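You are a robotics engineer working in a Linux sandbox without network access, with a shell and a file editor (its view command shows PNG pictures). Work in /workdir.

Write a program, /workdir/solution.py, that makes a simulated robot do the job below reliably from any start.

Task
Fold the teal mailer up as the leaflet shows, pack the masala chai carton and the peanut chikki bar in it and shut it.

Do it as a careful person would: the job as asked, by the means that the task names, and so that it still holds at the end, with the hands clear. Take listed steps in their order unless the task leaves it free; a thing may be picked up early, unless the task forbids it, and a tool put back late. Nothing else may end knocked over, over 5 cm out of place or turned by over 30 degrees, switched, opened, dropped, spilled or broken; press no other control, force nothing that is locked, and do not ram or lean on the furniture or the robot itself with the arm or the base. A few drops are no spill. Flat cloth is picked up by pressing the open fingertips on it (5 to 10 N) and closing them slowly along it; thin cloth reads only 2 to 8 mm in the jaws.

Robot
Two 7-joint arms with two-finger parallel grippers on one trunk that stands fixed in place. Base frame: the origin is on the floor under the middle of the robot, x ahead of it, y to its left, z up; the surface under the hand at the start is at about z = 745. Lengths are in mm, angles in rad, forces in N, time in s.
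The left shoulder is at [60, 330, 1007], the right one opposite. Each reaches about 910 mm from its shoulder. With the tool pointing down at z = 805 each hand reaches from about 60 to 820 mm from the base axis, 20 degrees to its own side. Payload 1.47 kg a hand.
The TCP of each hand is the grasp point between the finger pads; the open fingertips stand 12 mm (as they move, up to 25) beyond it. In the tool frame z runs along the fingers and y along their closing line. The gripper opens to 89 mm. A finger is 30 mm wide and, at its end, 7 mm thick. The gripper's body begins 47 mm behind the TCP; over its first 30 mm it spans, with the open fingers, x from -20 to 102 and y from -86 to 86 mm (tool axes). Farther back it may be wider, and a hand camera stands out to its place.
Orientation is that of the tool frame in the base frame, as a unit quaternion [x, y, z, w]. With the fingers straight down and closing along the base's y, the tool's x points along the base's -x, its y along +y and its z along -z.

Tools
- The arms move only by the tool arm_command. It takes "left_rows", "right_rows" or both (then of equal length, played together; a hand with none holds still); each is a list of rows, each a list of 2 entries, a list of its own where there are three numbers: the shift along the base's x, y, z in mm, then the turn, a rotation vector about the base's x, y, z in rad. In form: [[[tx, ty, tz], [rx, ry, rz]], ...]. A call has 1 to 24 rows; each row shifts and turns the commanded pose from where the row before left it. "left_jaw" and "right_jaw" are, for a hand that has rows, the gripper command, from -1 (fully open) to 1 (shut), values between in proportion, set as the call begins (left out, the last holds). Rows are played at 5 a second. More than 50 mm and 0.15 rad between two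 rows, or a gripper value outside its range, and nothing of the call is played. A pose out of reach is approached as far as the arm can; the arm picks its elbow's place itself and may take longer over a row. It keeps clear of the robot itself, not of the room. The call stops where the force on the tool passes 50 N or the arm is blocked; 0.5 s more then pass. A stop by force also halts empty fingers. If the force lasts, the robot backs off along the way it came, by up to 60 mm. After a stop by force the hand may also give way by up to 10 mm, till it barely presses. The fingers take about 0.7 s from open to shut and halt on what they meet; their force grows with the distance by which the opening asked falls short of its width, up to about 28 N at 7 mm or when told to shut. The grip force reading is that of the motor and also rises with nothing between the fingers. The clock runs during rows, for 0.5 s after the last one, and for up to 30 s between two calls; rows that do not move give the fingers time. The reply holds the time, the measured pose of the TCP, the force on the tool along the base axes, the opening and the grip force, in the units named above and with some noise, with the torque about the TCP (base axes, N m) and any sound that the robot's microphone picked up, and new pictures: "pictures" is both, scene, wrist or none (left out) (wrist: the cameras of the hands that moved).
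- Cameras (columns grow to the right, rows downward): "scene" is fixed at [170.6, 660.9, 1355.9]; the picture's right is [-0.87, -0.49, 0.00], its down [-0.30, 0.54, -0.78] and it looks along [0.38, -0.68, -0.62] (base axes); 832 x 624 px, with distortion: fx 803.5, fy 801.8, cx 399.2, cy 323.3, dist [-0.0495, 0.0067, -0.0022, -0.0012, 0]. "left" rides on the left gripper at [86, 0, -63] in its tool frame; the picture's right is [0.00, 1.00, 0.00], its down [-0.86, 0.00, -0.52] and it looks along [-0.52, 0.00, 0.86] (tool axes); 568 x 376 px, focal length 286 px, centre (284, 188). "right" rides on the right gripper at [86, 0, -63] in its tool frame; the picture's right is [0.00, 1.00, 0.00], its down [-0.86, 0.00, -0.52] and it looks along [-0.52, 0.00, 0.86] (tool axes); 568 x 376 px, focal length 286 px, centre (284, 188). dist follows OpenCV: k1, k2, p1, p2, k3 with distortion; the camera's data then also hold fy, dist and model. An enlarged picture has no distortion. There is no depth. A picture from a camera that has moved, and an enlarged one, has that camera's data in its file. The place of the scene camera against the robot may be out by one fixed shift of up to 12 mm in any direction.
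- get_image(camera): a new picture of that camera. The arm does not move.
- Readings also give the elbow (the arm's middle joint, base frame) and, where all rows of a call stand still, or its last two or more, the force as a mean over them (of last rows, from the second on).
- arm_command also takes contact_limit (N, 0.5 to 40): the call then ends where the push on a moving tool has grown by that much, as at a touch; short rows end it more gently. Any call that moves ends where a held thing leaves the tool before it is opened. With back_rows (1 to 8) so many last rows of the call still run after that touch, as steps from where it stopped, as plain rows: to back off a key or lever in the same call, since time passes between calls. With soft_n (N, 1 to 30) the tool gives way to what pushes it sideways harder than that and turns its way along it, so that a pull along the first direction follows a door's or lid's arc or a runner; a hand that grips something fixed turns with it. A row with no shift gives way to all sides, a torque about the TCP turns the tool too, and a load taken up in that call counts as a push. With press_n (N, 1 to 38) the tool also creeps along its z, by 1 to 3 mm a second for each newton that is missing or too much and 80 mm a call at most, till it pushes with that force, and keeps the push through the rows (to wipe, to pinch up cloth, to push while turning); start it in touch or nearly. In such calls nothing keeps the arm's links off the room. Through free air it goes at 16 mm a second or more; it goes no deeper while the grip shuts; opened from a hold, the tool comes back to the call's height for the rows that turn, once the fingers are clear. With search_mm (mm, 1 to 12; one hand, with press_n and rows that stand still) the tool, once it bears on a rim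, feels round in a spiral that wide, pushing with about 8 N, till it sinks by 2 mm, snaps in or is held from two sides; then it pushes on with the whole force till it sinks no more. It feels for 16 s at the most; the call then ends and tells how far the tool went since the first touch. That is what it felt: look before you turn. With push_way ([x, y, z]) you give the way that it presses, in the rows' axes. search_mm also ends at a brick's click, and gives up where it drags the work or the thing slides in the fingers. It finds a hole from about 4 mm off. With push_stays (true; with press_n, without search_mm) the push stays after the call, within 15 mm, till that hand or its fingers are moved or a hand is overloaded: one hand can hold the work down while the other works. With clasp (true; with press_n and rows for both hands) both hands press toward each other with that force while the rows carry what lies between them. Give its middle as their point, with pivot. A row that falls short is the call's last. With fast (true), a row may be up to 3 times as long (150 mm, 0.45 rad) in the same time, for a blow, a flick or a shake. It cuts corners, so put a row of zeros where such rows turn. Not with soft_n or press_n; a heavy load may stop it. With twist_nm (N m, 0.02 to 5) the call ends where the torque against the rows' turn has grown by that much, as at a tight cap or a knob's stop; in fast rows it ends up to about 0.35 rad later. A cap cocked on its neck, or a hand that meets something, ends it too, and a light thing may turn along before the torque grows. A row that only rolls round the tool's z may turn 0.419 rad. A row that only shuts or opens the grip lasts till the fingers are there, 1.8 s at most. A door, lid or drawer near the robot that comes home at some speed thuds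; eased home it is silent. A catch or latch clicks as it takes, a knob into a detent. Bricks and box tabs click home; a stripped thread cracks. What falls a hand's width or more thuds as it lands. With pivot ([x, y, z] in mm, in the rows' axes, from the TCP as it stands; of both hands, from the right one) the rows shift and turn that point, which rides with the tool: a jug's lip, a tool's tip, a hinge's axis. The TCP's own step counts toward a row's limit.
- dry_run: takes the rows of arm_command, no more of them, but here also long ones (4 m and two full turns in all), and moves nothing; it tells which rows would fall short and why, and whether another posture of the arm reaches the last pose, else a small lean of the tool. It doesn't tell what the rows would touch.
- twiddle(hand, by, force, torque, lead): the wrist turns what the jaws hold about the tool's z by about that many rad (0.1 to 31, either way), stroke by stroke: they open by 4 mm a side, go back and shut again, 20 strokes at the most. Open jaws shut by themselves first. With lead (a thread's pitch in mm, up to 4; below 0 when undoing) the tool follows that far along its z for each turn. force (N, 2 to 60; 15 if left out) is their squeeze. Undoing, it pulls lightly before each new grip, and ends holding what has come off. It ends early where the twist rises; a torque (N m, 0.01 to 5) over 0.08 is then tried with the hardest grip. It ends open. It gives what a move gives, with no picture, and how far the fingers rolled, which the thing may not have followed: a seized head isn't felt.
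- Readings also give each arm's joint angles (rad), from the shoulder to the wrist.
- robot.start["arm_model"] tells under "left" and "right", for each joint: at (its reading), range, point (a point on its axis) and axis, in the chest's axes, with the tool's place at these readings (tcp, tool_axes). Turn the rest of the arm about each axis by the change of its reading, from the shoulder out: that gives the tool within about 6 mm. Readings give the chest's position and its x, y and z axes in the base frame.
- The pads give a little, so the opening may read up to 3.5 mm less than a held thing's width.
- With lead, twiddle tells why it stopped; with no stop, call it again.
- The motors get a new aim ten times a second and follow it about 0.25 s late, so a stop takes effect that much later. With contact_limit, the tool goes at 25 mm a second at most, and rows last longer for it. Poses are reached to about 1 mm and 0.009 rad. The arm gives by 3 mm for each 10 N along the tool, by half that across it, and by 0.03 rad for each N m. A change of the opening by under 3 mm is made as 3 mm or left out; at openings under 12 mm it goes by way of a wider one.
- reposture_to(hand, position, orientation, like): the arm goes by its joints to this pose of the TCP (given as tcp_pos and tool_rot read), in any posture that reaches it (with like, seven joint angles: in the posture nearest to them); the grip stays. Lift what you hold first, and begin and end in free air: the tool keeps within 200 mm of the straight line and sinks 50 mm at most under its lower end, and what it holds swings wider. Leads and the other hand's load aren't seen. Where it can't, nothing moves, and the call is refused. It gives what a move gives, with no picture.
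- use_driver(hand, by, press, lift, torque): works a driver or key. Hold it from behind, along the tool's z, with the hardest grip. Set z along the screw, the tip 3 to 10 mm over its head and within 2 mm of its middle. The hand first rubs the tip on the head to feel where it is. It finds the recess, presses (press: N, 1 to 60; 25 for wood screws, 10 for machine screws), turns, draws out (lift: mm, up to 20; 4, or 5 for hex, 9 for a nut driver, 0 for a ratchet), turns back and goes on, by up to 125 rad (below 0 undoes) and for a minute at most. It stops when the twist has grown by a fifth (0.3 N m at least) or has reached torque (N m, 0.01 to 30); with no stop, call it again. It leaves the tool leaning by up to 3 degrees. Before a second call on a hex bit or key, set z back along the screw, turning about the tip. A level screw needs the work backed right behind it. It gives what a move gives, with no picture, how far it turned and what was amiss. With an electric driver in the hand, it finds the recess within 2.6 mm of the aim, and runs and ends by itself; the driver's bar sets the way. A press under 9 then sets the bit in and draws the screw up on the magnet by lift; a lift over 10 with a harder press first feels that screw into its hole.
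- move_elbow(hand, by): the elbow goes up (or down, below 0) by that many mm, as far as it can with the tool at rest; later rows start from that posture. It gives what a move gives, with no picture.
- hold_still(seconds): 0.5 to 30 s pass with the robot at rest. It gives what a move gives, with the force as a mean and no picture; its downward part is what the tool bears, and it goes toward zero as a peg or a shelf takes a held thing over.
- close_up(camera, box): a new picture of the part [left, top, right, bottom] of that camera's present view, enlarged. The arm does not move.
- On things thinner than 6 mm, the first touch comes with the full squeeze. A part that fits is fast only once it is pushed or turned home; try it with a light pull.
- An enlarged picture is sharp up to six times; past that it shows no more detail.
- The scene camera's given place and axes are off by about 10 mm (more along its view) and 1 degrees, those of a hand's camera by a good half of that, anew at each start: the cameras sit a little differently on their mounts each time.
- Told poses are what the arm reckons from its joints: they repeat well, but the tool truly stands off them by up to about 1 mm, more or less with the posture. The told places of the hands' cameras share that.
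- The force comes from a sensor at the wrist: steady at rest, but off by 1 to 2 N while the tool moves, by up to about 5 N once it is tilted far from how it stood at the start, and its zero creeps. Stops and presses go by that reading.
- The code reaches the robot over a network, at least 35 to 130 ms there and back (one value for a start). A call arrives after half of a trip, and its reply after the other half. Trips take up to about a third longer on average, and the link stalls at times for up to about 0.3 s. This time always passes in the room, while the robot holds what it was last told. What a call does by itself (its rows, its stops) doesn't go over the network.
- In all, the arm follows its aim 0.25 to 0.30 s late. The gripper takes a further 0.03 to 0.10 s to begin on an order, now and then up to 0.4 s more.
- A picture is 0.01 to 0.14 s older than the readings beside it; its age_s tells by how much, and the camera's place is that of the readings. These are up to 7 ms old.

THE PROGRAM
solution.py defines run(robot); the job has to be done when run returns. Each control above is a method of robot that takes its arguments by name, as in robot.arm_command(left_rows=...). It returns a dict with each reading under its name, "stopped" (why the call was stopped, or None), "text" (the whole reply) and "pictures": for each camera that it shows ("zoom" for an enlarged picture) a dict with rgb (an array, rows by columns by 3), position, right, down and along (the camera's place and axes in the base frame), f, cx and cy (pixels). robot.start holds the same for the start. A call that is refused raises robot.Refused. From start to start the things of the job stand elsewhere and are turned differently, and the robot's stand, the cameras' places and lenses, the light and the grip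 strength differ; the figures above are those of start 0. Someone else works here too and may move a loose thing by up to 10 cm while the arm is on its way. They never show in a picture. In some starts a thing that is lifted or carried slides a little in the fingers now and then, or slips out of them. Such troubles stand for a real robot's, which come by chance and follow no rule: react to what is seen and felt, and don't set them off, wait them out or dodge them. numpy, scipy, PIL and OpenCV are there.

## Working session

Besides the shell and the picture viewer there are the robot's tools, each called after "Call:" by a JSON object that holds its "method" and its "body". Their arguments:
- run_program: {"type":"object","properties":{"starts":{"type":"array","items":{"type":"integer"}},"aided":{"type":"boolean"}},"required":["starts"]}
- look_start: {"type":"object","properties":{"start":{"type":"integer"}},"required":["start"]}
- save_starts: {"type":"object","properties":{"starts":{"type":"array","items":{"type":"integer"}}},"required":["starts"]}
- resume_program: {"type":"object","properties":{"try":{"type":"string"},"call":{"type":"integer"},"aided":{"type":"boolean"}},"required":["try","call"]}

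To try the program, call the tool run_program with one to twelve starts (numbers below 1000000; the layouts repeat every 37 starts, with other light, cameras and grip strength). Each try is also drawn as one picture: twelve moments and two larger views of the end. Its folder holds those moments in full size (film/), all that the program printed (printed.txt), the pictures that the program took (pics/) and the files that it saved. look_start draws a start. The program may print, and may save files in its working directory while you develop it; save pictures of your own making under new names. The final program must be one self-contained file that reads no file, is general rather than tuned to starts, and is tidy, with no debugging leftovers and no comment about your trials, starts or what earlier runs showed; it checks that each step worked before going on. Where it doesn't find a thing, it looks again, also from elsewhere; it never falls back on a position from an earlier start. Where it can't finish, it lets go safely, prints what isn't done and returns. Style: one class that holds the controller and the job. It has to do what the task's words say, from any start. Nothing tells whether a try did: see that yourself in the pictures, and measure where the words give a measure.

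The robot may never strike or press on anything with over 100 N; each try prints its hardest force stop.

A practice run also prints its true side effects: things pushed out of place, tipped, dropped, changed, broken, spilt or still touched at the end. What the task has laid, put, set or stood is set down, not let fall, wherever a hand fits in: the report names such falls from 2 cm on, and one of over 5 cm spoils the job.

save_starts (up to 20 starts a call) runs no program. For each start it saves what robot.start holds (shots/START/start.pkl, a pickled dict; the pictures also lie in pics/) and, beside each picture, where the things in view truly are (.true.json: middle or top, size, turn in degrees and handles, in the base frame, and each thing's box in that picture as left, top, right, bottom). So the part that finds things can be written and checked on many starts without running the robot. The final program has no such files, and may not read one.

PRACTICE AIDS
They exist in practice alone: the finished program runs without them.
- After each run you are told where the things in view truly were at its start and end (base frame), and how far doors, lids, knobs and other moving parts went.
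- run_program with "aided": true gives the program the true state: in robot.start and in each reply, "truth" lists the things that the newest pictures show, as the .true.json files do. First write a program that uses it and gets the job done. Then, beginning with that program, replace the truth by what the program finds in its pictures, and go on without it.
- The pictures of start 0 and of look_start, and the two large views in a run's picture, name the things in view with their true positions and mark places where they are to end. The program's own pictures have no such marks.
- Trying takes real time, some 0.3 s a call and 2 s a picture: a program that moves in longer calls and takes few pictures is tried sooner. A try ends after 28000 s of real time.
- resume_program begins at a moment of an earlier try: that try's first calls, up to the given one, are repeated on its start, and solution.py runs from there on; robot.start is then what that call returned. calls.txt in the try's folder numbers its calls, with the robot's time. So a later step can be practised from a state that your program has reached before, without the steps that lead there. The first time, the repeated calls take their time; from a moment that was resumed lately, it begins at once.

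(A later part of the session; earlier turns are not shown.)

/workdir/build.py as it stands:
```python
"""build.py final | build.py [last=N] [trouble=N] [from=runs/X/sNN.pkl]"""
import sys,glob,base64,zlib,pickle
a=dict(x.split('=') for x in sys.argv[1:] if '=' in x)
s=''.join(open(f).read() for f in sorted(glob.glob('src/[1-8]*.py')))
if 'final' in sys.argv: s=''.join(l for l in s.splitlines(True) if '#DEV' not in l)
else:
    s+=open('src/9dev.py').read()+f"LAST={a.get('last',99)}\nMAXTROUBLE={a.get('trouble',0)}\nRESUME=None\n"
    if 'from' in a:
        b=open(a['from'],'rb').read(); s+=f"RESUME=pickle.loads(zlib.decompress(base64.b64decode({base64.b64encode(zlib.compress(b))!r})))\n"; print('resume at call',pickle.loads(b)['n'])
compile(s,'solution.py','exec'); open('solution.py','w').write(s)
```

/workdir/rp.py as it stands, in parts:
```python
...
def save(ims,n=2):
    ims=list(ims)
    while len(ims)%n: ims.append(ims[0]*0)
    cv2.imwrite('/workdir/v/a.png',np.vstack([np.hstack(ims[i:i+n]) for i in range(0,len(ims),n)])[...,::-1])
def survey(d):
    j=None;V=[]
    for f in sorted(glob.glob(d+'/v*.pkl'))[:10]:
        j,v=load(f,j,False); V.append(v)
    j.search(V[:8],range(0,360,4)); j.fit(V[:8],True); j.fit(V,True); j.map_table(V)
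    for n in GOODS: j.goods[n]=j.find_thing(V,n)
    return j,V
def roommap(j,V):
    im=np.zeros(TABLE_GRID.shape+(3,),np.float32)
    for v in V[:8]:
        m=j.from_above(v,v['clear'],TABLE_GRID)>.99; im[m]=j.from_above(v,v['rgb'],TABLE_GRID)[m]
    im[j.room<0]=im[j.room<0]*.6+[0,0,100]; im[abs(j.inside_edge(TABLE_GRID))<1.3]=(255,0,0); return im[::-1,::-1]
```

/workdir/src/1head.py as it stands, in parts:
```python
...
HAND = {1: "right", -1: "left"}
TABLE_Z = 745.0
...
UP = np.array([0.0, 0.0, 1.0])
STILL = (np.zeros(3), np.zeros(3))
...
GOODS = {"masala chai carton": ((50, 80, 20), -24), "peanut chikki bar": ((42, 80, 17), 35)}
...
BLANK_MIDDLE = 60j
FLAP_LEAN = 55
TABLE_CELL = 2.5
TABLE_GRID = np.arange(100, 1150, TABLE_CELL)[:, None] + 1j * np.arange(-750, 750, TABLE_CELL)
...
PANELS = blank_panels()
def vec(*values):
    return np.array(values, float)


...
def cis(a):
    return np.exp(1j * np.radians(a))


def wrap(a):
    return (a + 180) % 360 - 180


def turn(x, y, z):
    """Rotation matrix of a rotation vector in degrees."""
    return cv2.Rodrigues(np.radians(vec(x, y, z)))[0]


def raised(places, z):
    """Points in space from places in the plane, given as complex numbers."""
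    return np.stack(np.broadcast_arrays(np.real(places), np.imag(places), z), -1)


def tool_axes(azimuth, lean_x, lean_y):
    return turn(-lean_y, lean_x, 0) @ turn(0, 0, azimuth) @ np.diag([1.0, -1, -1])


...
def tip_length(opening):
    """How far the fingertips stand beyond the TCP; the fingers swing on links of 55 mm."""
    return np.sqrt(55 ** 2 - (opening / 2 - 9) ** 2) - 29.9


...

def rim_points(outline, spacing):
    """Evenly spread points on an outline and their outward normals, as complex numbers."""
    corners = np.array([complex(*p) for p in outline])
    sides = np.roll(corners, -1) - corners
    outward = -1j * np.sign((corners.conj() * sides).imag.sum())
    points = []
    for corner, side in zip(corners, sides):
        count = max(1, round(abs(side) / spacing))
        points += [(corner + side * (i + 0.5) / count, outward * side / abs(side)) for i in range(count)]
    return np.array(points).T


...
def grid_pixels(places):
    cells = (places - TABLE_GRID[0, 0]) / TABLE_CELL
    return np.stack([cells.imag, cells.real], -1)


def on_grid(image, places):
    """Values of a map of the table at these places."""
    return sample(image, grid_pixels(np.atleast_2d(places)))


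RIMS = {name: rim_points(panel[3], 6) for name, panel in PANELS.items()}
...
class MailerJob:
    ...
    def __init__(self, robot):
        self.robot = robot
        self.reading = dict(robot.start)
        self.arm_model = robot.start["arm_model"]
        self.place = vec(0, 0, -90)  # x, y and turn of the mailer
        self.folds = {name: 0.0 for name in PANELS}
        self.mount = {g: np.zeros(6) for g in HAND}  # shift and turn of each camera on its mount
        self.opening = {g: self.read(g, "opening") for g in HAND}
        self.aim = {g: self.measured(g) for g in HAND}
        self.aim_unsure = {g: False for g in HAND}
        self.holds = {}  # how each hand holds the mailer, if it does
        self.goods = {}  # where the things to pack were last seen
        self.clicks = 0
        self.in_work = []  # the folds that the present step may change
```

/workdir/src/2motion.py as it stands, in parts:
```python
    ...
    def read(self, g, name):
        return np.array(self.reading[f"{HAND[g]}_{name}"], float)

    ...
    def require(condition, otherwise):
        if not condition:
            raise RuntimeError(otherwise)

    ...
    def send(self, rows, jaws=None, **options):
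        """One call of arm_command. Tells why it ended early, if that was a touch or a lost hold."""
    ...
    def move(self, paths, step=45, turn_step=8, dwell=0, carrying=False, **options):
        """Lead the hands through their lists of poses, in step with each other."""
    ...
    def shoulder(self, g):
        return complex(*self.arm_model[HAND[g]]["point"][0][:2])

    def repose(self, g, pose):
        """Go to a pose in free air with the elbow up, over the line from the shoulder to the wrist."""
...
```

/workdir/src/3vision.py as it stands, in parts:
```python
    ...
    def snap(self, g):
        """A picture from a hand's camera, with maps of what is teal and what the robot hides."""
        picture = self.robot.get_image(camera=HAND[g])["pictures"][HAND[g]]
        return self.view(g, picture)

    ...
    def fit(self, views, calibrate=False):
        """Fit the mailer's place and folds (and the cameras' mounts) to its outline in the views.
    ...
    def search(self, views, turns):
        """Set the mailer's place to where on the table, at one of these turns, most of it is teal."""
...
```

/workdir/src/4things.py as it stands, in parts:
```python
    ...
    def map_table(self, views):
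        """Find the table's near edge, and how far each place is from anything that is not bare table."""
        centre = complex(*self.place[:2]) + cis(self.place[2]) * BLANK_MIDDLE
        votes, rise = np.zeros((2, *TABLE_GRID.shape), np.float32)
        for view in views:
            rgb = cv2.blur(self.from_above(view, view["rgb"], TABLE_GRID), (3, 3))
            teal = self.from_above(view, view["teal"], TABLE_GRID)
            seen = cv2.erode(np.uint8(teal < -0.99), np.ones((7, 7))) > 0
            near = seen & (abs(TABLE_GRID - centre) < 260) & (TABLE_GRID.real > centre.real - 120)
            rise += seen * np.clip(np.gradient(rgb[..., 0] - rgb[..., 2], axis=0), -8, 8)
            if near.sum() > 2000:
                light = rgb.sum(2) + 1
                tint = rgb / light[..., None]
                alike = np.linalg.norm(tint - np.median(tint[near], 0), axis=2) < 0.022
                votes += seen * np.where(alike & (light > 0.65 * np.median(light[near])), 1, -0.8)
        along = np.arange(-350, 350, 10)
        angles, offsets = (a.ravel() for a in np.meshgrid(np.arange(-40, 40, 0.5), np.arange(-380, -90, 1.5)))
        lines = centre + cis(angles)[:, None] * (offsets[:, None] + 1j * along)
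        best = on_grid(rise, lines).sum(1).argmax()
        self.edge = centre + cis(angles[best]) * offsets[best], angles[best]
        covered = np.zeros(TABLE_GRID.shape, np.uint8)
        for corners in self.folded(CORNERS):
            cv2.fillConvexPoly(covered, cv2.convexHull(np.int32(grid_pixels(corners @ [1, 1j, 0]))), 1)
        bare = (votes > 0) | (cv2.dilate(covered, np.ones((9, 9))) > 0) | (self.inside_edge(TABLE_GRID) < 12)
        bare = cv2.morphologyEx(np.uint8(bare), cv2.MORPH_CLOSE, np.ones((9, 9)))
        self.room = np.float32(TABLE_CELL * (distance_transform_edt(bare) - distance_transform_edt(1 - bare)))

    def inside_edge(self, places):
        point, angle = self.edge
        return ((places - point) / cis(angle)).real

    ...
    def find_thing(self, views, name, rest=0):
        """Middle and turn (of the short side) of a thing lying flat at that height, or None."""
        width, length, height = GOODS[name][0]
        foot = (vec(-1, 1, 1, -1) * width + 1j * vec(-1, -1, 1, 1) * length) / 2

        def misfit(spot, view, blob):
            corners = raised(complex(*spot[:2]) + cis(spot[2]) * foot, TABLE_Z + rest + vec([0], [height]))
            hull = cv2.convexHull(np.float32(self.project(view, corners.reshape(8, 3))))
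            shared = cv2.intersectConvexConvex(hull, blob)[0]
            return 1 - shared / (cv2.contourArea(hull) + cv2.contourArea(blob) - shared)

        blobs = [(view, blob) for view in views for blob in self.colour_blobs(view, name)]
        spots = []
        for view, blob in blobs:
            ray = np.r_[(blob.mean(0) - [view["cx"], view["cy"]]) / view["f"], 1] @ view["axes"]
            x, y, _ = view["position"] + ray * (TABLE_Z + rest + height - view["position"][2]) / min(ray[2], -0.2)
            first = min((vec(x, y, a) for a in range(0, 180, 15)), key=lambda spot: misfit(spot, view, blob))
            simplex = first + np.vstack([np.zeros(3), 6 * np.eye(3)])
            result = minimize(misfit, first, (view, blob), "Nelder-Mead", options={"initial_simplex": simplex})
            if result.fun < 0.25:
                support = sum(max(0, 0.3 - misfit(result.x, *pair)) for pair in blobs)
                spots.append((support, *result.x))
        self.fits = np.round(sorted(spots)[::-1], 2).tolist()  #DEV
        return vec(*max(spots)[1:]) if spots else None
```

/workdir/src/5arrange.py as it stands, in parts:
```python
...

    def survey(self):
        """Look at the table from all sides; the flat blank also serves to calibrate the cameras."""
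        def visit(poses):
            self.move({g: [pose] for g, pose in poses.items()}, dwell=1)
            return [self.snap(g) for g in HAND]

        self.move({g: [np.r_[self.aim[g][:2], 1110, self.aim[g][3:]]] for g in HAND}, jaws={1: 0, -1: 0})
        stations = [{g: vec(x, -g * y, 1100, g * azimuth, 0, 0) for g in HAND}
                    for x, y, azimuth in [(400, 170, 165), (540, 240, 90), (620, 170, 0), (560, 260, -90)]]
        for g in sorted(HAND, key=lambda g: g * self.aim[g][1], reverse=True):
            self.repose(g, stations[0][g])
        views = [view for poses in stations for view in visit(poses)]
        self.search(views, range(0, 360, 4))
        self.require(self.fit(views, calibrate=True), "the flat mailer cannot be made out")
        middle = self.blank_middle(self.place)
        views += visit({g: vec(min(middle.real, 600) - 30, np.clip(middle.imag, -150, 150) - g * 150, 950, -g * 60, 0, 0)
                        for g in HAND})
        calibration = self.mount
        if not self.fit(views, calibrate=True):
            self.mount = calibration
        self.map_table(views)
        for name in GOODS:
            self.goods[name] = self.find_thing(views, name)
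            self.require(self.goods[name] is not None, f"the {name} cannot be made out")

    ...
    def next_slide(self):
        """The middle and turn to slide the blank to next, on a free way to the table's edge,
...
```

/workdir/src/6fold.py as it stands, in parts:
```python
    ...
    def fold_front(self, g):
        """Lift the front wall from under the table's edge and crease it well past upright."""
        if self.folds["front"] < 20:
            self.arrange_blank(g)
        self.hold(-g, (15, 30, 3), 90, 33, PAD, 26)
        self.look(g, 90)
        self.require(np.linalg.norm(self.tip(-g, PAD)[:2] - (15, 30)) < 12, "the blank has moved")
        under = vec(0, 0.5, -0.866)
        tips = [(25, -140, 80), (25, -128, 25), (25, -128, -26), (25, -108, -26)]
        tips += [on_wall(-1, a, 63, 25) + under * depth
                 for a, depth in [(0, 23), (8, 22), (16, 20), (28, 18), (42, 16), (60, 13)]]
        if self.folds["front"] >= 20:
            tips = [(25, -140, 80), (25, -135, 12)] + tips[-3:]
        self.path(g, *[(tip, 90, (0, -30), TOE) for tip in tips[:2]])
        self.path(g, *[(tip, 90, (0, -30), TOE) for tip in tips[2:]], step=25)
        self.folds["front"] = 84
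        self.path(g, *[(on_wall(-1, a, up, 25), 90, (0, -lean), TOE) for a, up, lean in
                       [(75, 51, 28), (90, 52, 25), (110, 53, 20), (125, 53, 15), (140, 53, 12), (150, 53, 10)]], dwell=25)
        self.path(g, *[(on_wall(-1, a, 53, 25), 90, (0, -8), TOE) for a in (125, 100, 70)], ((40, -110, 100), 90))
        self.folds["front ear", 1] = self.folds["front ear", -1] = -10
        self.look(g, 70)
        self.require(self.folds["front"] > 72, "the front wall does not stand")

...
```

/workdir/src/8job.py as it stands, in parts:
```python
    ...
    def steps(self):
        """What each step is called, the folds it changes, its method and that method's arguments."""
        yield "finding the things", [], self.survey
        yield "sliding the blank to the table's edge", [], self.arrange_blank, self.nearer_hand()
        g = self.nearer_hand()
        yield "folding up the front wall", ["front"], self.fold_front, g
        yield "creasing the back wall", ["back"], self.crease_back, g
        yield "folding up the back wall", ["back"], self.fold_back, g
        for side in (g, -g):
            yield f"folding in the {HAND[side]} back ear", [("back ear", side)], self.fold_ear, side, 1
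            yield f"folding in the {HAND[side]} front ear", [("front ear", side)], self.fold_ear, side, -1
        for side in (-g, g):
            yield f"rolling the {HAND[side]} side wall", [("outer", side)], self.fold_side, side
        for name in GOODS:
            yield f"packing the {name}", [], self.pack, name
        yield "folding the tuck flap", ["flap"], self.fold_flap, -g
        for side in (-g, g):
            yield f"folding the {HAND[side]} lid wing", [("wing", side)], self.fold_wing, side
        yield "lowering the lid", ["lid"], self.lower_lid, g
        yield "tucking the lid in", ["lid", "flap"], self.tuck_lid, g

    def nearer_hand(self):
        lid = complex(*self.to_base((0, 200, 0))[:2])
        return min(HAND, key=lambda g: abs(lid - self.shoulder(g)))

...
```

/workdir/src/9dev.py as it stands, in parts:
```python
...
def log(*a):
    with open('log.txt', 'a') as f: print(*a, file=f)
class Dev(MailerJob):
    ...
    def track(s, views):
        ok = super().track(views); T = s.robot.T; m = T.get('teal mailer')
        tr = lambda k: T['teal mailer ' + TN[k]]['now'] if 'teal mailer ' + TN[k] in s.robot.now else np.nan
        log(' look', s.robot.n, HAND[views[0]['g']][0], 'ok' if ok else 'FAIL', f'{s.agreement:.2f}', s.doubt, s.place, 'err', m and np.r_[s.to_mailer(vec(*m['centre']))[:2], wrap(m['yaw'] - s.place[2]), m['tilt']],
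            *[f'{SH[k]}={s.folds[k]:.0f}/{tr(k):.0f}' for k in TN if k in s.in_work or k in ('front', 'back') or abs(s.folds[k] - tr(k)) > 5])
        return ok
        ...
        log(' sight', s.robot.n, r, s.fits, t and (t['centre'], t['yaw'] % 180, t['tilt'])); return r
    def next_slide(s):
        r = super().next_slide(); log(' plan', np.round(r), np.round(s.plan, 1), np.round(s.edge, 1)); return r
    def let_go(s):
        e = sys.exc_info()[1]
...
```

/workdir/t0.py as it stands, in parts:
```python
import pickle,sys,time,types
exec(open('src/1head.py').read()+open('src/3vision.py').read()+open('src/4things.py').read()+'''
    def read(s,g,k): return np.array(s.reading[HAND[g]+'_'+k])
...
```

View /workdir/v/a.png

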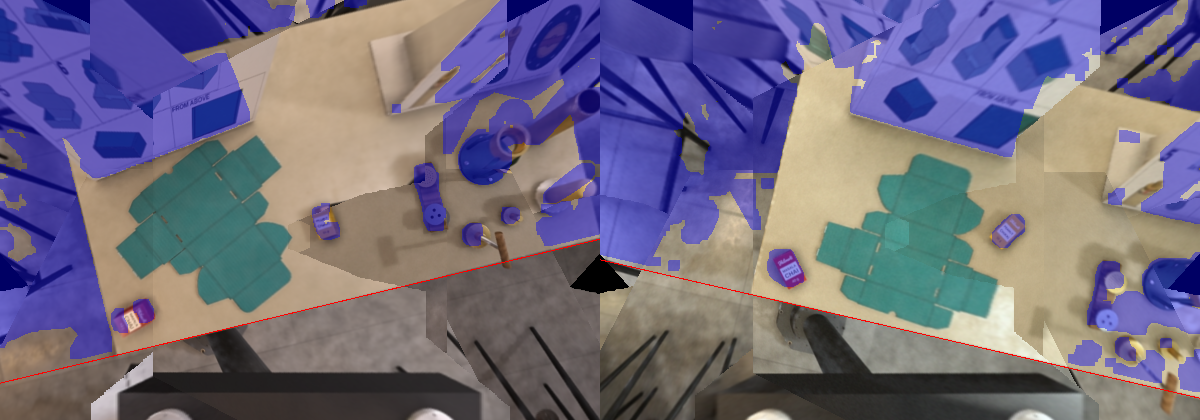

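```bash
cd /workdir && cat t4.py; cat mock.py; python3 - <<'E'
import re
s=open('src/5arrange.py').read()
a=s.index('    def survey(self)')
s=s[:a]+'''    def visit(self, poses):
        self.move({g: [pose] for g, pose in poses.items()}, dwell=1)
        return [self.snap(g) for g in HAND]

    def over_blank(self):
        """Pictures from both hands, side by side over the flat blank."""
        middle = self.blank_middle()
        x, y = min(middle.real, 600) - 30, np.clip(middle.imag, -150, 150)
        return self.visit({g: vec(x, y - g * 160, 960, 0, 0, 0) for g in HAND})

    def survey(self):
        """Look at the table from all sides; the flat blank also serves to calibrate the cameras."""
        self.move({g: [np.r_[self.aim[g][:2], 1110, self.aim[g][3:]]] for g in HAND}, jaws={1: 0, -1: 0})
        stations = [{g: vec(x, -g * y, 1100, g * azimuth, 0, 0) for g in HAND}
                    for x, y, azimuth in [(400, 170, 165), (540, 240, 90), (620, 170, 0), (560, 260, -90)]]
        for g in sorted(HAND, key=lambda g: g * self.aim[g][1], reverse=True):
            self.repose(g, stations[0][g])
        views = [view for poses in stations for view in self.visit(poses)]
        self.search(views, range(0, 360, 4))
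        self.require(self.fit(views, calibrate=True), "the flat mailer cannot be made out")
        views += self.over_blank()
        self.require(self.fit(views, calibrate=True), "the flat mailer does not lie still")
        for name in GOODS:
            self.goods[name] = self.find_thing(views, name)
            self.require(self.goods[name] is not None, f"the {name} cannot be made out")
        self.map_table(views)

    def blank_middle(self):
        return complex(*self.place[:2]) + cis(self.place[2]) * BLANK_MIDDLE

    def crowding(self, middles, turns):
        """By how much the blank, with its middle there and so turned, would be too near other things."""
        middles, turns = np.broadcast_arrays(middles, turns)
        rim = np.concatenate([points[::3] for points, _ in RIMS.values()]) - BLANK_MIDDLE
        room = on_grid(self.room, middles.reshape(-1, 1) + cis(turns.reshape(-1, 1)) * rim).min(1)
        return np.maximum(0, 12 - room).reshape(middles.shape)

    def work_place(self):
        """The middle and turn at which the blank lies free, about square to the table's edge
        and near the robot's middle, with its front wall overhanging."""
        point, angle = self.edge
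        skews = np.arange(-12, 13, 4)
        turns = self.place[2] + wrap(angle - 90 - self.place[2]) + skews
        fronts = point + 1j * cis(angle) * np.arange(-300, 301, 10)[:, None]
        goals = fronts + cis(turns) * (BLANK_MIDDLE + 76j)
        cost = (fronts.imag / 70) ** 2 + 0.3 * abs(skews) + self.crowding(goals, turns)
        i, k = np.unravel_index(cost.argmin(), cost.shape)
        return goals[i, k], turns[k]

    def free_way(self, goal, goal_turn):
        """Middles and turns along the shortest way to the goal that keeps clear of other things."""
        count = 12 + int(abs(goal_turn - self.place[2]) / 5)
        line = np.linspace(self.blank_middle(), goal, count)
        turns = np.interp(range(count), [2, count - 3], [self.place[2], goal_turn])
        steps = np.arange(-126, 127, 7)
        offsets = (steps[:, None] + 1j * steps).ravel()
        swerve = abs(offsets[:, None] - offsets) ** 2 / 40
        costs = [abs(offsets) ** 2]
        for middle, angle in zip(line[-2:0:-1], turns[-2:0:-1]):
            overhang = np.maximum(0, 110 - self.inside_edge(middle + offsets))
            costs.append(self.crowding(middle + offsets, angle) ** 2 + overhang ** 2 + (swerve + costs[-1]).min(1))
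        way = [costs[0].argmin()]
        for cost in reversed(costs):
            way.append((swerve[way[-1]] + cost).argmin())
        return line + offsets[way], turns

    def slide_blank(self, middles, turns):
        """Press on the flat blank with both hands, far apart, and lead it along a way."""
        spots = [x + 1j * y for x in range(-200, 201, 10) for y in range(-100, 271, 10) if any(
            cv2.pointPolygonTest(np.float32(panel[3]), (x, y), True) >= 22 for panel in PANELS.values())]
        ways = middles + cis(turns) * (np.array(spots)[:, None] - BLANK_MIDDLE)
        ways += FINGER_CREEP * (ways - ways[:, :1])
        off_table = np.maximum(0, 30 - self.inside_edge(ways)).max(1)
        tracks = {}
        for g in HAND:
            stretch = np.maximum(0, abs(ways - self.shoulder(g)) - 700).max(1)
            wanted = middles.mean() * (1 - g * 150j / abs(middles.mean()))
            way = ways[np.argmin(abs(ways.mean(1) - wanted) + 5 * (off_table + stretch))]
            inward = self.shoulder(g) - way.mean()
            lean = -8j * g + np.clip((abs(inward) - 560) / 12, 0, 14) * inward / abs(inward)
            angles = [(a - turns.mean(), lean.real, lean.imag) for a in turns]
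            tracks[g] = np.array([np.r_[raised(place, TABLE_Z + 10) - tip_length(0) * tool_axes(*tool)[:, 2], tool]
                                  for place, tool in zip(way, angles)])
        rise = np.r_[UP, 0, 0, 0]
        self.move({g: [track[0] + height * rise for height in (90, 60, 0)] for g, track in tracks.items()})
        self.send({g: [STILL] * 6 for g in HAND}, press_n=8, push_way=[0, 0, -1])
        self.move({g: list(self.aim[g] + track[1:] - track[0]) for g, track in tracks.items()},
                  step=14, press_n=8, push_way=[0, 0, -1])
        self.move({g: [self.aim[g] + 20 * rise, self.aim[g] + 70 * rise] for g in HAND})
        origin = middles[-1] - cis(turns[-1]) * BLANK_MIDDLE
        self.place = vec(origin.real, origin.imag, turns[-1])

    def find_blank(self):
        views = self.over_blank()
        self.search(views, self.place[2] + np.arange(-45, 46, 3))
        if not self.track(views):
            self.survey()

    def arrange_blank(self):
        """Slide and turn the blank to its work place, stroke by stroke."""
        for _ in range(10):
            goal, goal_turn = self.work_place()
            miss = (goal - self.blank_middle()) / cis(self.edge[1])
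            if abs(miss.real) < 11 and abs(miss.imag) < 25 and abs(goal_turn - self.place[2]) < 5:
                return
            middles, turns = self.free_way(goal, goal_turn)
            stroke = abs(turns - turns[0]) < 50
            self.slide_blank(middles[stroke], turns[stroke])
            self.find_blank()
        raise RuntimeError("the blank cannot be brought to the table's edge")

'''
open('src/5arrange.py','w').write(s)
s=open('src/1head.py').read()
s=s.replace("FLAP_LEAN = 55\n","FINGER_CREEP = 0.12  # share of its way by which a finger that drags card creeps over it\nFLAP_LEAN = 55\n")
s=s.replace("        self.clicks = 0\n","        self.edge = None  # a point on the table's near edge, and the heading into the table\n        self.room = None  # map of how far it is to anything but bare table\n        self.clicks = 0\n")
open('src/1head.py','w').write(s)
s=open('src/4things.py').read()
s=s.replace("centre = complex(*self.place[:2]) + cis(self.place[2]) * BLANK_MIDDLE","centre = self.blank_middle()")
s=s.replace("""np.ones((9, 9)))
        self.room""","""np.ones((9, 9)))
        for name, spot in self.goods.items():
            cv2.fillConvexPoly(bare, np.int32(grid_pixels(footprint(name, spot)).round()), 0)
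        self.room""")
s=s.replace("""        width, length, height = GOODS[name][0]
        foot = (vec(-1, 1, 1, -1) * width + 1j * vec(-1, -1, 1, 1) * length) / 2
""","""        height = GOODS[name][0][2]
""").replace("raised(complex(*spot[:2]) + cis(spot[2]) * foot, TABLE_Z","raised(footprint(name, spot), TABLE_Z")
open('src/4things.py','w').write(s)
s=open('src/1head.py').read()
s=s.replace('''def rim_points(''','''def footprint(name, spot):
    """The corners of one of the goods that lies at x, y and turn."""
    width, length, _ = GOODS[name][0]
    return complex(*spot[:2]) + cis(spot[2]) * (vec(-1, 1, 1, -1) * width + 1j * vec(-1, -1, 1, 1) * length) / 2


def rim_points(''')
open('src/1head.py','w').write(s)
s=open('src/6fold.py').read()
s=s.replace("""        if self.folds["front"] < 20:
            self.arrange_blank(g)
""","""        if self.folds["front"] < 20:
            self.arrange_blank()
""")
open('src/6fold.py','w').write(s)
s=open('src/8job.py').read()
s=s.replace("self.arrange_blank, self.nearer_hand()","self.arrange_blank")
open('src/8job.py','w').write(s)
s=open('src/9dev.py').read()
s=s.replace("""    def next_slide(s):
        r = super().next_slide(); log(' plan', np.round(r), np.round(s.plan, 1), np.round(s.edge, 1)); return r
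""","""    def slide_blank(s, m, t):
        super().slide_blank(m, t); log(' slid to', s.place, 'crowding', s.crowding(m, t).max().round(), 'goal', np.round(s.work_place()))
""")
open('src/9dev.py','w').write(s)
E
sed -i 's/j.fit(V,True); j.map_table(V)/j.fit(V,True)/; s/^    return j,V/    j.map_table(V); return j,V/' rp.py
cat > t5.py <<'E'
from rp import *
ims=[]
for d in sys.argv[1:]:
    j,V=survey(d); t=time.time(); G=j.work_place(); m,a=j.free_way(*G); print(d,j.place,np.round(G),time.time()-t,'\n',j.crowding(m,a).round(),'\n',m.round()); im=np.uint8(roommap(j,V)[::-1,::-1]).copy()
    for mm,aa in list(zip(m,a))[::4]+[(m[-1],a[-1])]:
        rim = np.concatenate([p for p, _ in RIMS.values()]) - BLANK_MIDDLE
        cv2.polylines(im,[cv2.convexHull(np.int32(grid_pixels(mm+cis(aa)*rim)))],True,(255,255,0),1)
    ims.append(im[::-1,::-1])
save(ims,min(3,len(ims)))
E
python3 t5.py runs/057_start9 runs/057_start11
```

```text
from mock import *
import time
L=pickle.load(open('layouts.pkl','rb'))
for n,l in L.items():
    m=Mock(); j=m.j; j.place=l['place'].copy(); j.edge=l['edge']; j.goods=l['goods']
    far=max(430,j.inside_edge(j.rim()@[1,1j,0]).max()+10); j.room=np.float32(far-j.inside_edge(TABLE_GRID)); o=[]; t=time.time()
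    for g in HAND: j.repose(g,vec(500,-g*150,950,-g*60,0,0))
    for i in range(8):
        c,a=j.next_slide(); cr=j.crowding(j.blank_middle(j.place),j.place[2],c,a); j.slide_blank(c,a)
        p=c-cis(a)*60j; j.place=vec(p.real,p.imag,a); o.append(round(float(cr)))
        if j.plan[0]<=j.plan[1]: break
    g=j.nearer_hand(); l['goal']=(*j.place[:2].round().astype(int).tolist(),int(wrap(a+90)),g)
    print(n,o,l['goal'],int(wrap(a+90-j.edge[1])),[round(v[0]) for v in m.log.values() if v[0]>3] or '',end=' ; ')
print(time.time()-t)
pickle.dump(L,open('layouts.pkl','wb'))
import pickle,sys,types,inspect
def load():
    ns={'FLAP_LEAN':55}; import glob
    exec(''.join(open(f).read() for f in sorted(glob.glob('src/[1-8]*.py'))),ns); return ns
ns=load(); globals().update(ns)
ST=pickle.load(open('shots/11/start.pkl','rb'))
class Mock:
    Refused=KeyError
    def __init__(s):
        s.start=ST; s.j=MailerJob(s); s.q={g:s.j.read(g,'joint angles') for g in HAND}; s.log={}; s.t=0
        s.cmd={g:s.j.kinematics(g,s.q[g])[:2] for g in HAND}; s.w={1:0,-1:0}; s.lim=np.transpose(ST['arm_model']['left']['range']); s.tag=''
    def solve(s,g,n=4):
        q=s.q[g]; p,Q=s.cmd[g]
        for _ in range(n):
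            a,A,J=s.j.kinematics(g,q); e=np.r_[p-a,200*cv2.Rodrigues(Q@A.T)[0][:,0]]
            if abs(e).max()<.7: break
            for _ in range(3):
                d=J.T@np.linalg.solve(J@J.T+60*np.eye(6),e); bad=((q<=s.lim[0])&(d<0))|((q>=s.lim[1])&(d>0))
                if not bad.any(): break
                J[:,bad]=0
            q=np.clip(q+d*.3/max(.3,abs(d).max()),*s.lim)
        s.q[g]=q; return np.linalg.norm(e)
    def elbow(s,g):
        m=ST['arm_model'][HAND[g]]; A=np.eye(3)
        for a,d in zip(m['axis'][:3],np.degrees(s.q[g]-m['at'])): A=turn(*(A@a)*d)@A
        return A@(vec(*m['point'][3])-m['point'][0])+m['point'][0]+[0,0,1007]
    def reply(s):
        r={'text':'','stopped':None}
        for g,h in HAND.items():
            p,Q=s.cmd[g]; r.update({h+'_tcp_pos':p,h+'_tool_rot':Rotation.from_matrix(Q).as_quat(),h+'_joint angles':s.q[g],h+'_elbow':s.elbow(g),h+'_opening':s.w[g]})
        return r
    def arm_command(s,**k):
        for g,h in HAND.items():
            if h+'_jaw' in k: s.w[g]=(1-k[h+'_jaw'])*44.45
            for d,t in k.get(h+'_rows',[]):
                if np.linalg.norm(d)>50 or np.linalg.norm(t)>.15: print('TOO LONG',s.tag,d,t)
                if not any(d+t): continue
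                p,Q=s.cmd[g]; s.cmd[g]=p+d,turn(*np.degrees(t))@Q; e=s.solve(g,12)
                l=s.log.setdefault((s.tag,g),[0,9999,None]); l[1]=min(l[1],s.elbow(g)[2])
                if e>l[0]: l[0]=e; l[2]=(s.j.to_mailer(p).round(),s.q[g].round(1))
        s.t+=.6+.2*max(len(k.get(h+'_rows',[])) for h in HAND.values())
        return s.reply()
    def reposture_to(s,hand,position,orientation,like):
        g=1 if hand=='right' else -1; s.q[g]=vec(*like); s.cmd[g]=vec(*position),Rotation.from_quat(orientation).as_matrix(); s.solve(g,30); s.t+=2.5
        return s.reply()
def trial(x,y,a,g,only=None):
    m=Mock(); j=m.j; j.place=vec(x,y,a-90); j.snap=lambda g:0; j.track=lambda v:True; j.require=lambda *a:0; j.arrange_blank=lambda g:0
    for k in HAND: j.repose(k,j.pose(k,*j.lookout(90)))
    for tag,f,*ar in [('front',j.fold_front,g),('crease',j.crease_back,g),('back',j.fold_back,g),('bear',j.fold_ear,g,1),('fear',j.fold_ear,g,-1),('bear',j.fold_ear,-g,1),('fear',j.fold_ear,-g,-1),('side',j.fold_side,-g),('side',j.fold_side,g),('flap',j.fold_flap,g),('wing',j.fold_wing,g),('wing',j.fold_wing,-g),('lid',j.lower_lid,-g),('tuck',j.tuck_lid,-g)]:
        if only and tag not in only: continue
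        m.tag=tag
        if tag=='flap': j.release(-g)
        f(*ar)
        if tag=='fear': j.folds['back']=80
    return m
def show(a):
    m=trial(*a)
    return f"{a[:4]} "+' '.join(f"{t}{'RL'[g<0]}:{e:.0f}" for (t,g),(e,z,_) in m.log.items() if e>3)+' | '+' '.join(f"{t}{'RL'[g<0]}^{z:.0f}" for (t,g),(e,z,_) in m.log.items() if z<960)
if __name__=='__main__':
    from multiprocessing import Pool
    print(trial(450,0,-13,1).t)
    with Pool(2) as p:
        for r in p.imap(show,[(x,y,a,1) for x in (400,480,560) for y,a in ((0,0),(0,20),(0,-20),(150,0),(150,20),(-150,0),(-150,-20),(230,15),(-230,-15))]): print(r)
runs/057_start9 [630.1 252.1 128.7] [487.+99.j 284. +0.j] 0.2405257225036621 
 [0. 0. 0. 0. 0. 0. 0. 0. 0. 2. 2. 0. 0. 2. 2. 0. 0. 0. 0. 0. 0. 0. 0. 0. 0. 0. 0. 0. 0. 0. 0. 0. 0. 0. 0. 0. 0. 0. 0. 0. 0. 0.] 
 [583.+215.j 581.+205.j 579.+195.j 576.+192.j 574.+189.j 571.+186.j 569.+184.j 567.+181.j 564.+178.j 555.+175.j 546.+179.j 536.+191.j 534.+202.j 539.+199.j 536.+203.j 534.+200.j 532.+197.j 529.+195.j
 527.+199.j 524.+196.j 522.+200.j 520.+204.j 517.+201.j 515.+199.j 513.+196.j 510.+186.j 508.+176.j 506.+166.j 503.+164.j 501.+161.j 499.+158.j 496.+155.j 494.+152.j 491.+142.j 489.+133.j 487.+123.j
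 484.+113.j 482.+110.j 480.+107.j 477.+104.j 482.+102.j 487. +99.j]
runs/057_start11 [474.  -18.3 251.1] [459.-31.j 257. +0.j] 0.06712985038757324 
 [0. 0. 0. 0. 0. 0. 0. 0. 0. 0. 0. 0. 0.] 
 [531.-38.j 525.-37.j 519.-37.j 513.-36.j 507.-36.j 501.-35.j 495.-35.j 489.-34.j 483.-34.j 477.-33.j 471.-32.j 465.-32.j 459.-31.j]
```

```bash
cd /workdir && python3 build.py trouble=0
```

```text
(no output)
```

Call:
{"method": "run_program", "body": {"starts": [11,9,19,3], "aided": true}}

```text
start 11: the program ran to its end; ended at 327 s after 178 calls; force stops 0; side effects: gift box front is still touched; picture: runs/058_start11/film.png
truly, at the start (base frame, mm): teal mailer middle [475.0, -18.0, 746.0], turned -109.0 degrees; masala chai carton middle [479.0, 277.0, 755.0], turned -63.0 degrees; teal mailer inside top [479.0, -19.0, 748.0], turned -109.0 degrees; peanut chikki bar middle [570.0, -272.0, 753.0], turned -136.0 degrees; teal mailer right lid wing middle [606.0, -174.0, 746.0], turned to 0.0 degrees (shut 90.0, open 0.0); teal mailer right back ear middle [519.0, -154.0, 746.0], turned to 0.0 degrees (shut 90.0, open 0.0); teal mailer right inner wall middle [412.0, -201.0, 746.0], turned to 0.0 degrees (shut 90.0, open 0.0); teal mailer right wall top middle [423.0, -169.0, 746.0], turned to 0.0 degrees (shut 90.0, open 0.0); teal mailer right outer wall middle [434.0, -136.0, 746.0], turned to -0.0 degrees (shut 90.0, open 0.0); teal mailer lid middle [640.0, -74.0, 746.0], turned to -0.0 degrees (shut 90.0, open 0.0); brass sev die middle [458.0, -519.0, 767.0], turned -13.0 degrees; teal mailer back wall middle [558.0, -46.0, 746.0], turned to -0.0 degrees (shut 90.0, open 0.0); teal mailer left front ear middle [430.0, 119.0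, 746.0], turned to -0.0 degrees (shut 90.0, open 0.0); teal mailer tuck flap middle [718.0, -101.0, 746.0], turned to -0.0 degrees (shut 90.0, open 0.0); die rest middle [414.0, -509.0, 755.0], turned -103.0 degrees; steel gathiya die middle [369.0, -498.0, 767.0], turned -13.0 degrees
truly, at the end (base frame, mm): teal mailer middle [420.0, -8.0, 747.0], turned -96.0 degrees; masala chai carton middle [479.0, 277.0, 755.0], turned -63.0 degrees; teal mailer inside top [424.0, -9.0, 748.0], turned -96.0 degrees; peanut chikki bar middle [570.0, -272.0, 753.0], turned -136.0 degrees; teal mailer left front ear middle [399.0, 85.0, 777.0], turned to 89.5 degrees (shut 90.0, open 0.0); teal mailer front wall middle [364.0, -2.0, 778.0], turned to 90.3 degrees (shut 90.0, open 0.0); teal mailer left inner wall middle [429.0, 77.0, 779.0], turned to 86.4 degrees (shut 90.0, open 0.0); teal mailer left outer wall middle [430.0, 85.0, 779.0], turned to 89.6 degrees (shut 90.0, open 0.0); teal mailer left wall top middle [430.0, 81.0, 810.0], turned to 92.9 degrees (shut 90.0, open 0.0); teal mailer back wall middle [477.0, -15.0, 779.0], turned to 88.5 degrees (shut 90.0, open 0.0); teal mailer left lid wing middle [491.0, 89.0, 865.0], turned to 1.3 degrees (shut 90.0, open 0.0); teal mailer right front ear middle [379.0, -93.0, 777.0], turned to 92.2 degrees (shut 90.0, open 0.0); teal mailer lid middle [480.0, -15.0, 865.0], turned to -1.3 degrees (shut 90.0, open 0.0); teal mailer right back ear middle [444.0, -115.0, 777.0], turned to 57.9 degrees (shut 90.0, open 0.0); teal mailer right outer wall middle [406.0, -132.0, 749.0], turned to 5.2 degrees (shut 90.0, open 0.0); teal mailer right lid wing middle [454.0, -113.0, 866.0], turned to 39.8 degrees (shut 90.0, open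 0.0)
truly, parts that move: teal mailer right lid wing turns from 90 (shut) to 0 (open) degrees: 0 at the start, 0 to 98 on the way, 39.8 at the end; teal mailer right back ear turns from 90 (shut) to 0 (open) degrees: 0 at the start, -25.1 to 130.1 on the way, 57.9 at the end; teal mailer right inner wall turns from 90 (shut) to 0 (open) degrees: 0 at the start, -0.8 to 10.8 on the way, -0.8 at the end; teal mailer right wall top turns from 90 (shut) to 0 (open) degrees: 0 at the start, 0 to 24.8 on the way, 24.7 at the end; teal mailer right outer wall turns from 90 (shut) to 0 (open) degrees: -0 at the start, -0 to 18.2 on the way, 5.2 at the end; teal mailer lid turns from 90 (shut) to 0 (open) degrees: -0 at the start, -1.3 to 6.2 on the way, -1.3 at the end; teal mailer back wall turns from 90 (shut) to 0 (open) degrees: -0 at the start, -0 to 146.8 on the way, 88.5 at the end; teal mailer left front ear turns from 90 (shut) to 0 (open) degrees: -0 at the start, -24.4 to 162.5 on the way, 89.5 at the end
Trouble in rolling the right side wall: the mailer cannot be made out.
stopped at step 10

start 9: the program ran to its end; ended at 84 s after 57 calls; force stops 1, the hardest at 50 N; side effects: gift box is still touched; gift box front is still touched; picture: runs/058_start9/film.png
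truly, at the start (base frame, mm): teal mailer middle [630.0, 253.0, 746.0], turned 129.0 degrees; masala chai carton middle [363.0, 408.0, 755.0], turned -151.0 degrees; teal mailer inside top [627.0, 251.0, 748.0], turned 129.0 degrees; peanut chikki bar middle [594.0, -69.0, 753.0], turned -72.0 degrees; teal mailer left lid wing middle [560.0, 62.0, 746.0], turned to 0.0 degrees (shut 90.0, open 0.0); teal mailer right inner wall middle [509.0, 404.0, 746.0], turned to 0.0 degrees (shut 90.0, open 0.0); teal mailer right wall top middle [530.0, 378.0, 746.0], turned to 0.0 degrees (shut 90.0, open 0.0); teal mailer right outer wall middle [552.0, 351.0, 746.0], turned to -0.0 degrees (shut 90.0, open 0.0); teal mailer left back ear middle [635.0, 109.0, 746.0], turned to 0.0 degrees (shut 90.0, open 0.0); teal mailer right back ear middle [491.0, 289.0, 746.0], turned to 0.0 degrees (shut 90.0, open 0.0); teal mailer tuck flap middle [430.0, 92.0, 746.0], turned to -0.0 degrees (shut 90.0, open 0.0); teal mailer lid middle [494.0, 144.0, 746.0], turned to -0.0 degrees (shut 90.0, open 0.0); teal mailer right front ear middle [626.0, 397.0, 746.0], turned to -0.0 degrees (shut 90.0, open 0.0); teal mailer right lid wing middle [428.0, 226.0, 746.0], turned to 0.0 degrees (shut 90.0, open 0.0); teal mailer back wall middle [561.0, 198.0, 746.0], turned to -0.0 degrees (shut 90.0, open 0.0); teal mailer left inner wall middle [752.0, 102.0, 746.0], turned to 0.0 degrees (shut 90.0, open 0.0)
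truly, at the end (base frame, mm): teal mailer middle [434.0, 86.0, 746.0], turned -77.0 degrees; masala chai carton middle [363.0, 408.0, 755.0], turned -151.0 degrees; teal mailer inside top [438.0, 87.0, 748.0], turned -77.0 degrees; teal mailer front wall middle [401.0, 79.0, 768.0], turned to 137.1 degrees (shut 90.0, open 0.0); teal mailer back wall middle [520.0, 106.0, 747.0], turned to 0.0 degrees (shut 90.0, open 0.0); teal mailer left front ear middle [373.0, 190.0, 769.0], turned to -6.0 degrees (shut 90.0, open 0.0); teal mailer right outer wall middle [462.0, -36.0, 747.0], turned to 0.2 degrees (shut 90.0, open 0.0); teal mailer right front ear middle [424.0, -34.0, 769.0], turned to -6.0 degrees (shut 90.0, open 0.0); teal mailer right back ear middle [544.0, -7.0, 747.0], turned to 0.0 degrees (shut 90.0, open 0.0); teal mailer left outer wall middle [407.0, 208.0, 747.0], turned to 0.3 degrees (shut 90.0, open 0.0); teal mailer right wall top middle [470.0, -70.0, 747.0], turned to 0.1 degrees (shut 90.0, open 0.0); teal mailer left wall top middle [399.0, 242.0, 747.0], turned to 0.1 degrees (shut 90.0, open 0.0); teal mailer lid middle [604.0, 125.0, 747.0], turned to -0.0 degrees (shut 90.0, open 0.0); teal mailer left back ear middle [493.0, 217.0, 747.0], turned to 0.1 degrees (shut 90.0, open 0.0); teal mailer right lid wing middle [628.0, 22.0, 747.0], turned to 0.0 degrees (shut 90.0, open 0.0); teal mailer right inner wall middle [477.0, -103.0, 747.0], turned to 0.0 degrees (shut 90.0, open 0.0)
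truly, parts that move: teal mailer left lid wing turns from 90 (shut) to 0 (open) degrees: 0 at the start, 0 to 0 on the way, 0 at the end; teal mailer right inner wall turns from 90 (shut) to 0 (open) degrees: 0 at the start, 0 to 0 on the way, 0 at the end; teal mailer right wall top turns from 90 (shut) to 0 (open) degrees: 0 at the start, 0 to 0.1 on the way, 0.1 at the end; teal mailer right outer wall turns from 90 (shut) to 0 (open) degrees: -0 at the start, -0 to 0.2 on the way, 0.2 at the end; teal mailer left back ear turns from 90 (shut) to 0 (open) degrees: 0 at the start, 0 to 0.1 on the way, 0.1 at the end; teal mailer right back ear turns from 90 (shut) to 0 (open) degrees: 0 at the start, 0 to 0 on the way, 0 at the end; teal mailer tuck flap turns from 90 (shut) to 0 (open) degrees: -0 at the start, -0 to -0 on the way, 0 at the end; teal mailer lid turns from 90 (shut) to 0 (open) degrees: -0 at the start, -0 to -0 on the way, -0 at the end
Trouble in folding up the front wall: the arm was stopped (stopped in row 7 (right hand): the force on the tool passed its limit at 50 N (the readings are from after the stop); the commanded pose is now the measured one).
stopped at step 2

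start 19: the program ran to its end; ended at 155 s after 78 calls; force stops 0; side effects: gift box left side is still touched; gift box left roll is still touched; picture: runs/058_start19/film.png
truly, at the start (base frame, mm): teal mailer middle [600.0, -124.0, 746.0], turned -113.0 degrees; masala chai carton middle [594.0, 158.0, 755.0], turned -50.0 degrees; teal mailer inside top [604.0, -125.0, 748.0], turned -113.0 degrees; peanut chikki bar middle [705.0, -414.0, 753.0], turned -124.0 degrees; press cap middle [462.0, -657.0, 793.0], turned -8.0 degrees; teal mailer left front ear middle [565.0, 16.0, 746.0], turned to -0.0 degrees (shut 90.0, open 0.0); press piston middle [473.0, -754.0, 760.0], turned -8.0 degrees; teal mailer front wall middle [519.0, -89.0, 746.0], turned to 0.0 degrees (shut 90.0, open 0.0); teal mailer left outer wall middle [649.0, -9.0, 746.0], turned to -0.0 degrees (shut 90.0, open 0.0); teal mailer left wall top middle [663.0, 24.0, 746.0], turned to 0.0 degrees (shut 90.0, open 0.0); steel gathiya die middle [542.0, -582.0, 767.0], turned -8.0 degrees; teal mailer left inner wall middle [676.0, 55.0, 746.0], turned to 0.0 degrees (shut 90.0, open 0.0); gram flour dough middle [477.0, -866.0, 781.0], turned -8.0 degrees; dough saucer middle [477.0, -866.0, 749.0], turned -8.0 degrees; teal mailer right front ear middle [475.0, -195.0, 746.0], turned to -0.0 degrees (shut 90.0, open 0.0); die rest middle [588.0, -589.0, 755.0], turned -98.0 degrees
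truly, at the end (base frame, mm): teal mailer middle [504.0, -87.0, 748.0], turned -113.0 degrees; masala chai carton middle [598.0, 172.0, 755.0], turned -50.0 degrees; teal mailer inside top [507.0, -88.0, 750.0], turned -113.0 degrees; peanut chikki bar middle [705.0, -414.0, 753.0], turned -124.0 degrees; teal mailer left wall top middle [566.0, 61.0, 747.0], turned to 1.2 degrees (shut 90.0, open 0.0); teal mailer left inner wall middle [579.0, 92.0, 747.0], turned to 0.3 degrees (shut 90.0, open 0.0); teal mailer left outer wall middle [552.0, 28.0, 746.0], turned to 1.0 degrees (shut 90.0, open 0.0); teal mailer left back ear middle [606.0, -5.0, 776.0], turned to -7.4 degrees (shut 90.0, open 0.0); teal mailer left front ear middle [489.0, 44.0, 776.0], turned to -11.1 degrees (shut 90.0, open 0.0); teal mailer left lid wing middle [599.0, -11.0, 864.0], turned to 0.2 degrees (shut 90.0, open 0.0); teal mailer back wall middle [558.0, -109.0, 780.0], turned to 85.4 degrees (shut 90.0, open 0.0); teal mailer front wall middle [449.0, -63.0, 779.0], turned to 84.3 degrees (shut 90.0, open 0.0); teal mailer lid middle [558.0, -108.0, 866.0], turned to 7.6 degrees (shut 90.0, open 0.0); teal mailer tuck flap middle [555.0, -105.0, 948.0], turned to 0.0 degrees (shut 90.0, open 0.0); teal mailer right lid wing middle [546.0, -196.0, 869.0], turned to -80.2 degrees (shut 90.0, open 0.0); teal mailer right front ear middle [400.0, -167.0, 780.0], turned to -11.0 degrees (shut 90.0, open 0.0)
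truly, parts that move: teal mailer left front ear turns from 90 (shut) to 0 (open) degrees: -0 at the start, -26.9 to -0 on the way, -11.1 at the end; teal mailer front wall turns from 90 (shut) to 0 (open) degrees: 0 at the start, 0 to 146.2 on the way, 84.3 at the end; teal mailer left outer wall turns from 90 (shut) to 0 (open) degrees: -0 at the start, -1 to 3.7 on the way, 1 at the end; teal mailer left wall top turns from 90 (shut) to 0 (open) degrees: 0 at the start, 0 to 1.2 on the way, 1.2 at the end; teal mailer left inner wall turns from 90 (shut) to 0 (open) degrees: 0 at the start, -0.1 to 0.3 on the way, 0.3 at the end; teal mailer right front ear turns from 90 (shut) to 0 (open) degrees: -0 at the start, -26.9 to -0 on the way, -11 at the end; teal mailer right outer wall turns from 90 (shut) to 0 (open) degrees: -0 at the start, -8 to 2 on the way, -3.8 at the end; teal mailer right wall top turns from 90 (shut) to 0 (open) degrees: 0 at the start, 0 to 2.7 on the way, 1.5 at the end
Trouble in folding in the right back ear: the ear still stands out.
stopped at step 5

start 3: the program ran to its end; ended at 84 s after 51 calls; force stops 1, the hardest at 59 N; side effects: gift box front is still touched; picture: runs/058_start3/film.png
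truly, at the start (base frame, mm): teal mailer middle [430.0, 121.0, 746.0], turned -80.0 degrees; masala chai carton middle [429.0, 418.0, 755.0], turned -45.0 degrees; teal mailer inside top [434.0, 122.0, 748.0], turned -80.0 degrees; peanut chikki bar middle [511.0, -142.0, 753.0], turned 32.0 degrees; teal mailer right inner wall middle [463.0, -70.0, 746.0], turned to 0.0 degrees (shut 90.0, open 0.0); teal mailer right wall top middle [457.0, -36.0, 746.0], turned to 0.0 degrees (shut 90.0, open 0.0); teal mailer left inner wall middle [397.0, 313.0, 746.0], turned to 0.0 degrees (shut 90.0, open 0.0); teal mailer right outer wall middle [451.0, -2.0, 746.0], turned to -0.0 degrees (shut 90.0, open 0.0); teal mailer left wall top middle [403.0, 279.0, 746.0], turned to 0.0 degrees (shut 90.0, open 0.0); teal mailer left outer wall middle [409.0, 245.0, 746.0], turned to -0.0 degrees (shut 90.0, open 0.0); teal mailer left back ear middle [496.0, 249.0, 746.0], turned to 0.0 degrees (shut 90.0, open 0.0); teal mailer right front ear middle [364.0, -7.0, 746.0], turned to -0.0 degrees (shut 90.0, open 0.0); teal mailer right back ear middle [535.0, 23.0, 746.0], turned to 0.0 degrees (shut 90.0, open 0.0); teal mailer left front ear middle [325.0, 220.0, 746.0], turned to -0.0 degrees (shut 90.0, open 0.0); teal mailer left lid wing middle [584.0, 255.0, 746.0], turned to 0.0 degrees (shut 90.0, open 0.0); teal mailer back wall middle [517.0, 136.0, 746.0], turned to -0.0 degrees (shut 90.0, open 0.0)
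truly, at the end (base frame, mm): teal mailer middle [390.0, 115.0, 746.0], turned -75.0 degrees; masala chai carton middle [429.0, 418.0, 755.0], turned -45.0 degrees; teal mailer inside top [393.0, 116.0, 748.0], turned -75.0 degrees; peanut chikki bar middle [511.0, -142.0, 753.0], turned 32.0 degrees; teal mailer front wall middle [337.0, 101.0, 778.0], turned to 93.5 degrees (shut 90.0, open 0.0); teal mailer left front ear middle [303.0, 210.0, 777.0], turned to -9.7 degrees (shut 90.0, open 0.0); teal mailer left outer wall middle [357.0, 236.0, 747.0], turned to 0.4 degrees (shut 90.0, open 0.0); teal mailer right inner wall middle [440.0, -73.0, 747.0], turned to 0.0 degrees (shut 90.0, open 0.0); teal mailer right wall top middle [431.0, -40.0, 747.0], turned to 0.1 degrees (shut 90.0, open 0.0); teal mailer left wall top middle [348.0, 269.0, 747.0], turned to 0.1 degrees (shut 90.0, open 0.0); teal mailer right outer wall middle [422.0, -6.0, 747.0], turned to 0.3 degrees (shut 90.0, open 0.0); teal mailer right back ear middle [502.0, 26.0, 753.0], turned to 0.3 degrees (shut 90.0, open 0.0); teal mailer right front ear middle [362.0, -11.0, 777.0], turned to -9.7 degrees (shut 90.0, open 0.0); teal mailer left back ear middle [443.0, 248.0, 753.0], turned to 0.0 degrees (shut 90.0, open 0.0); teal mailer back wall middle [474.0, 138.0, 753.0], turned to 12.6 degrees (shut 90.0, open 0.0); teal mailer left inner wall middle [339.0, 302.0, 747.0], turned to -0.0 degrees (shut 90.0, open 0.0)
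truly, parts that move: teal mailer right inner wall turns from 90 (shut) to 0 (open) degrees: 0 at the start, 0 to 0 on the way, 0 at the end; teal mailer right wall top turns from 90 (shut) to 0 (open) degrees: 0 at the start, 0 to 0.1 on the way, 0.1 at the end; teal mailer left inner wall turns from 90 (shut) to 0 (open) degrees: 0 at the start, 0 to 0 on the way, -0 at the end; teal mailer right outer wall turns from 90 (shut) to 0 (open) degrees: -0 at the start, -0 to 4.4 on the way, 0.3 at the end; teal mailer left wall top turns from 90 (shut) to 0 (open) degrees: 0 at the start, 0 to 0.1 on the way, 0.1 at the end; teal mailer left outer wall turns from 90 (shut) to 0 (open) degrees: -0 at the start, -0 to 1.8 on the way, 0.4 at the end; teal mailer left back ear turns from 90 (shut) to 0 (open) degrees: 0 at the start, 0 to 0 on the way, 0 at the end; teal mailer right front ear turns from 90 (shut) to 0 (open) degrees: -0 at the start, -24.6 to -0 on the way, -9.7 at the end
Trouble in creasing the back wall: the arm was stopped (stopped in row 3 (left hand): the force on the tool passed its limit at 59 N (the readings are from after the stop); the commanded pose is now the measured one).
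stopped at step 3
```

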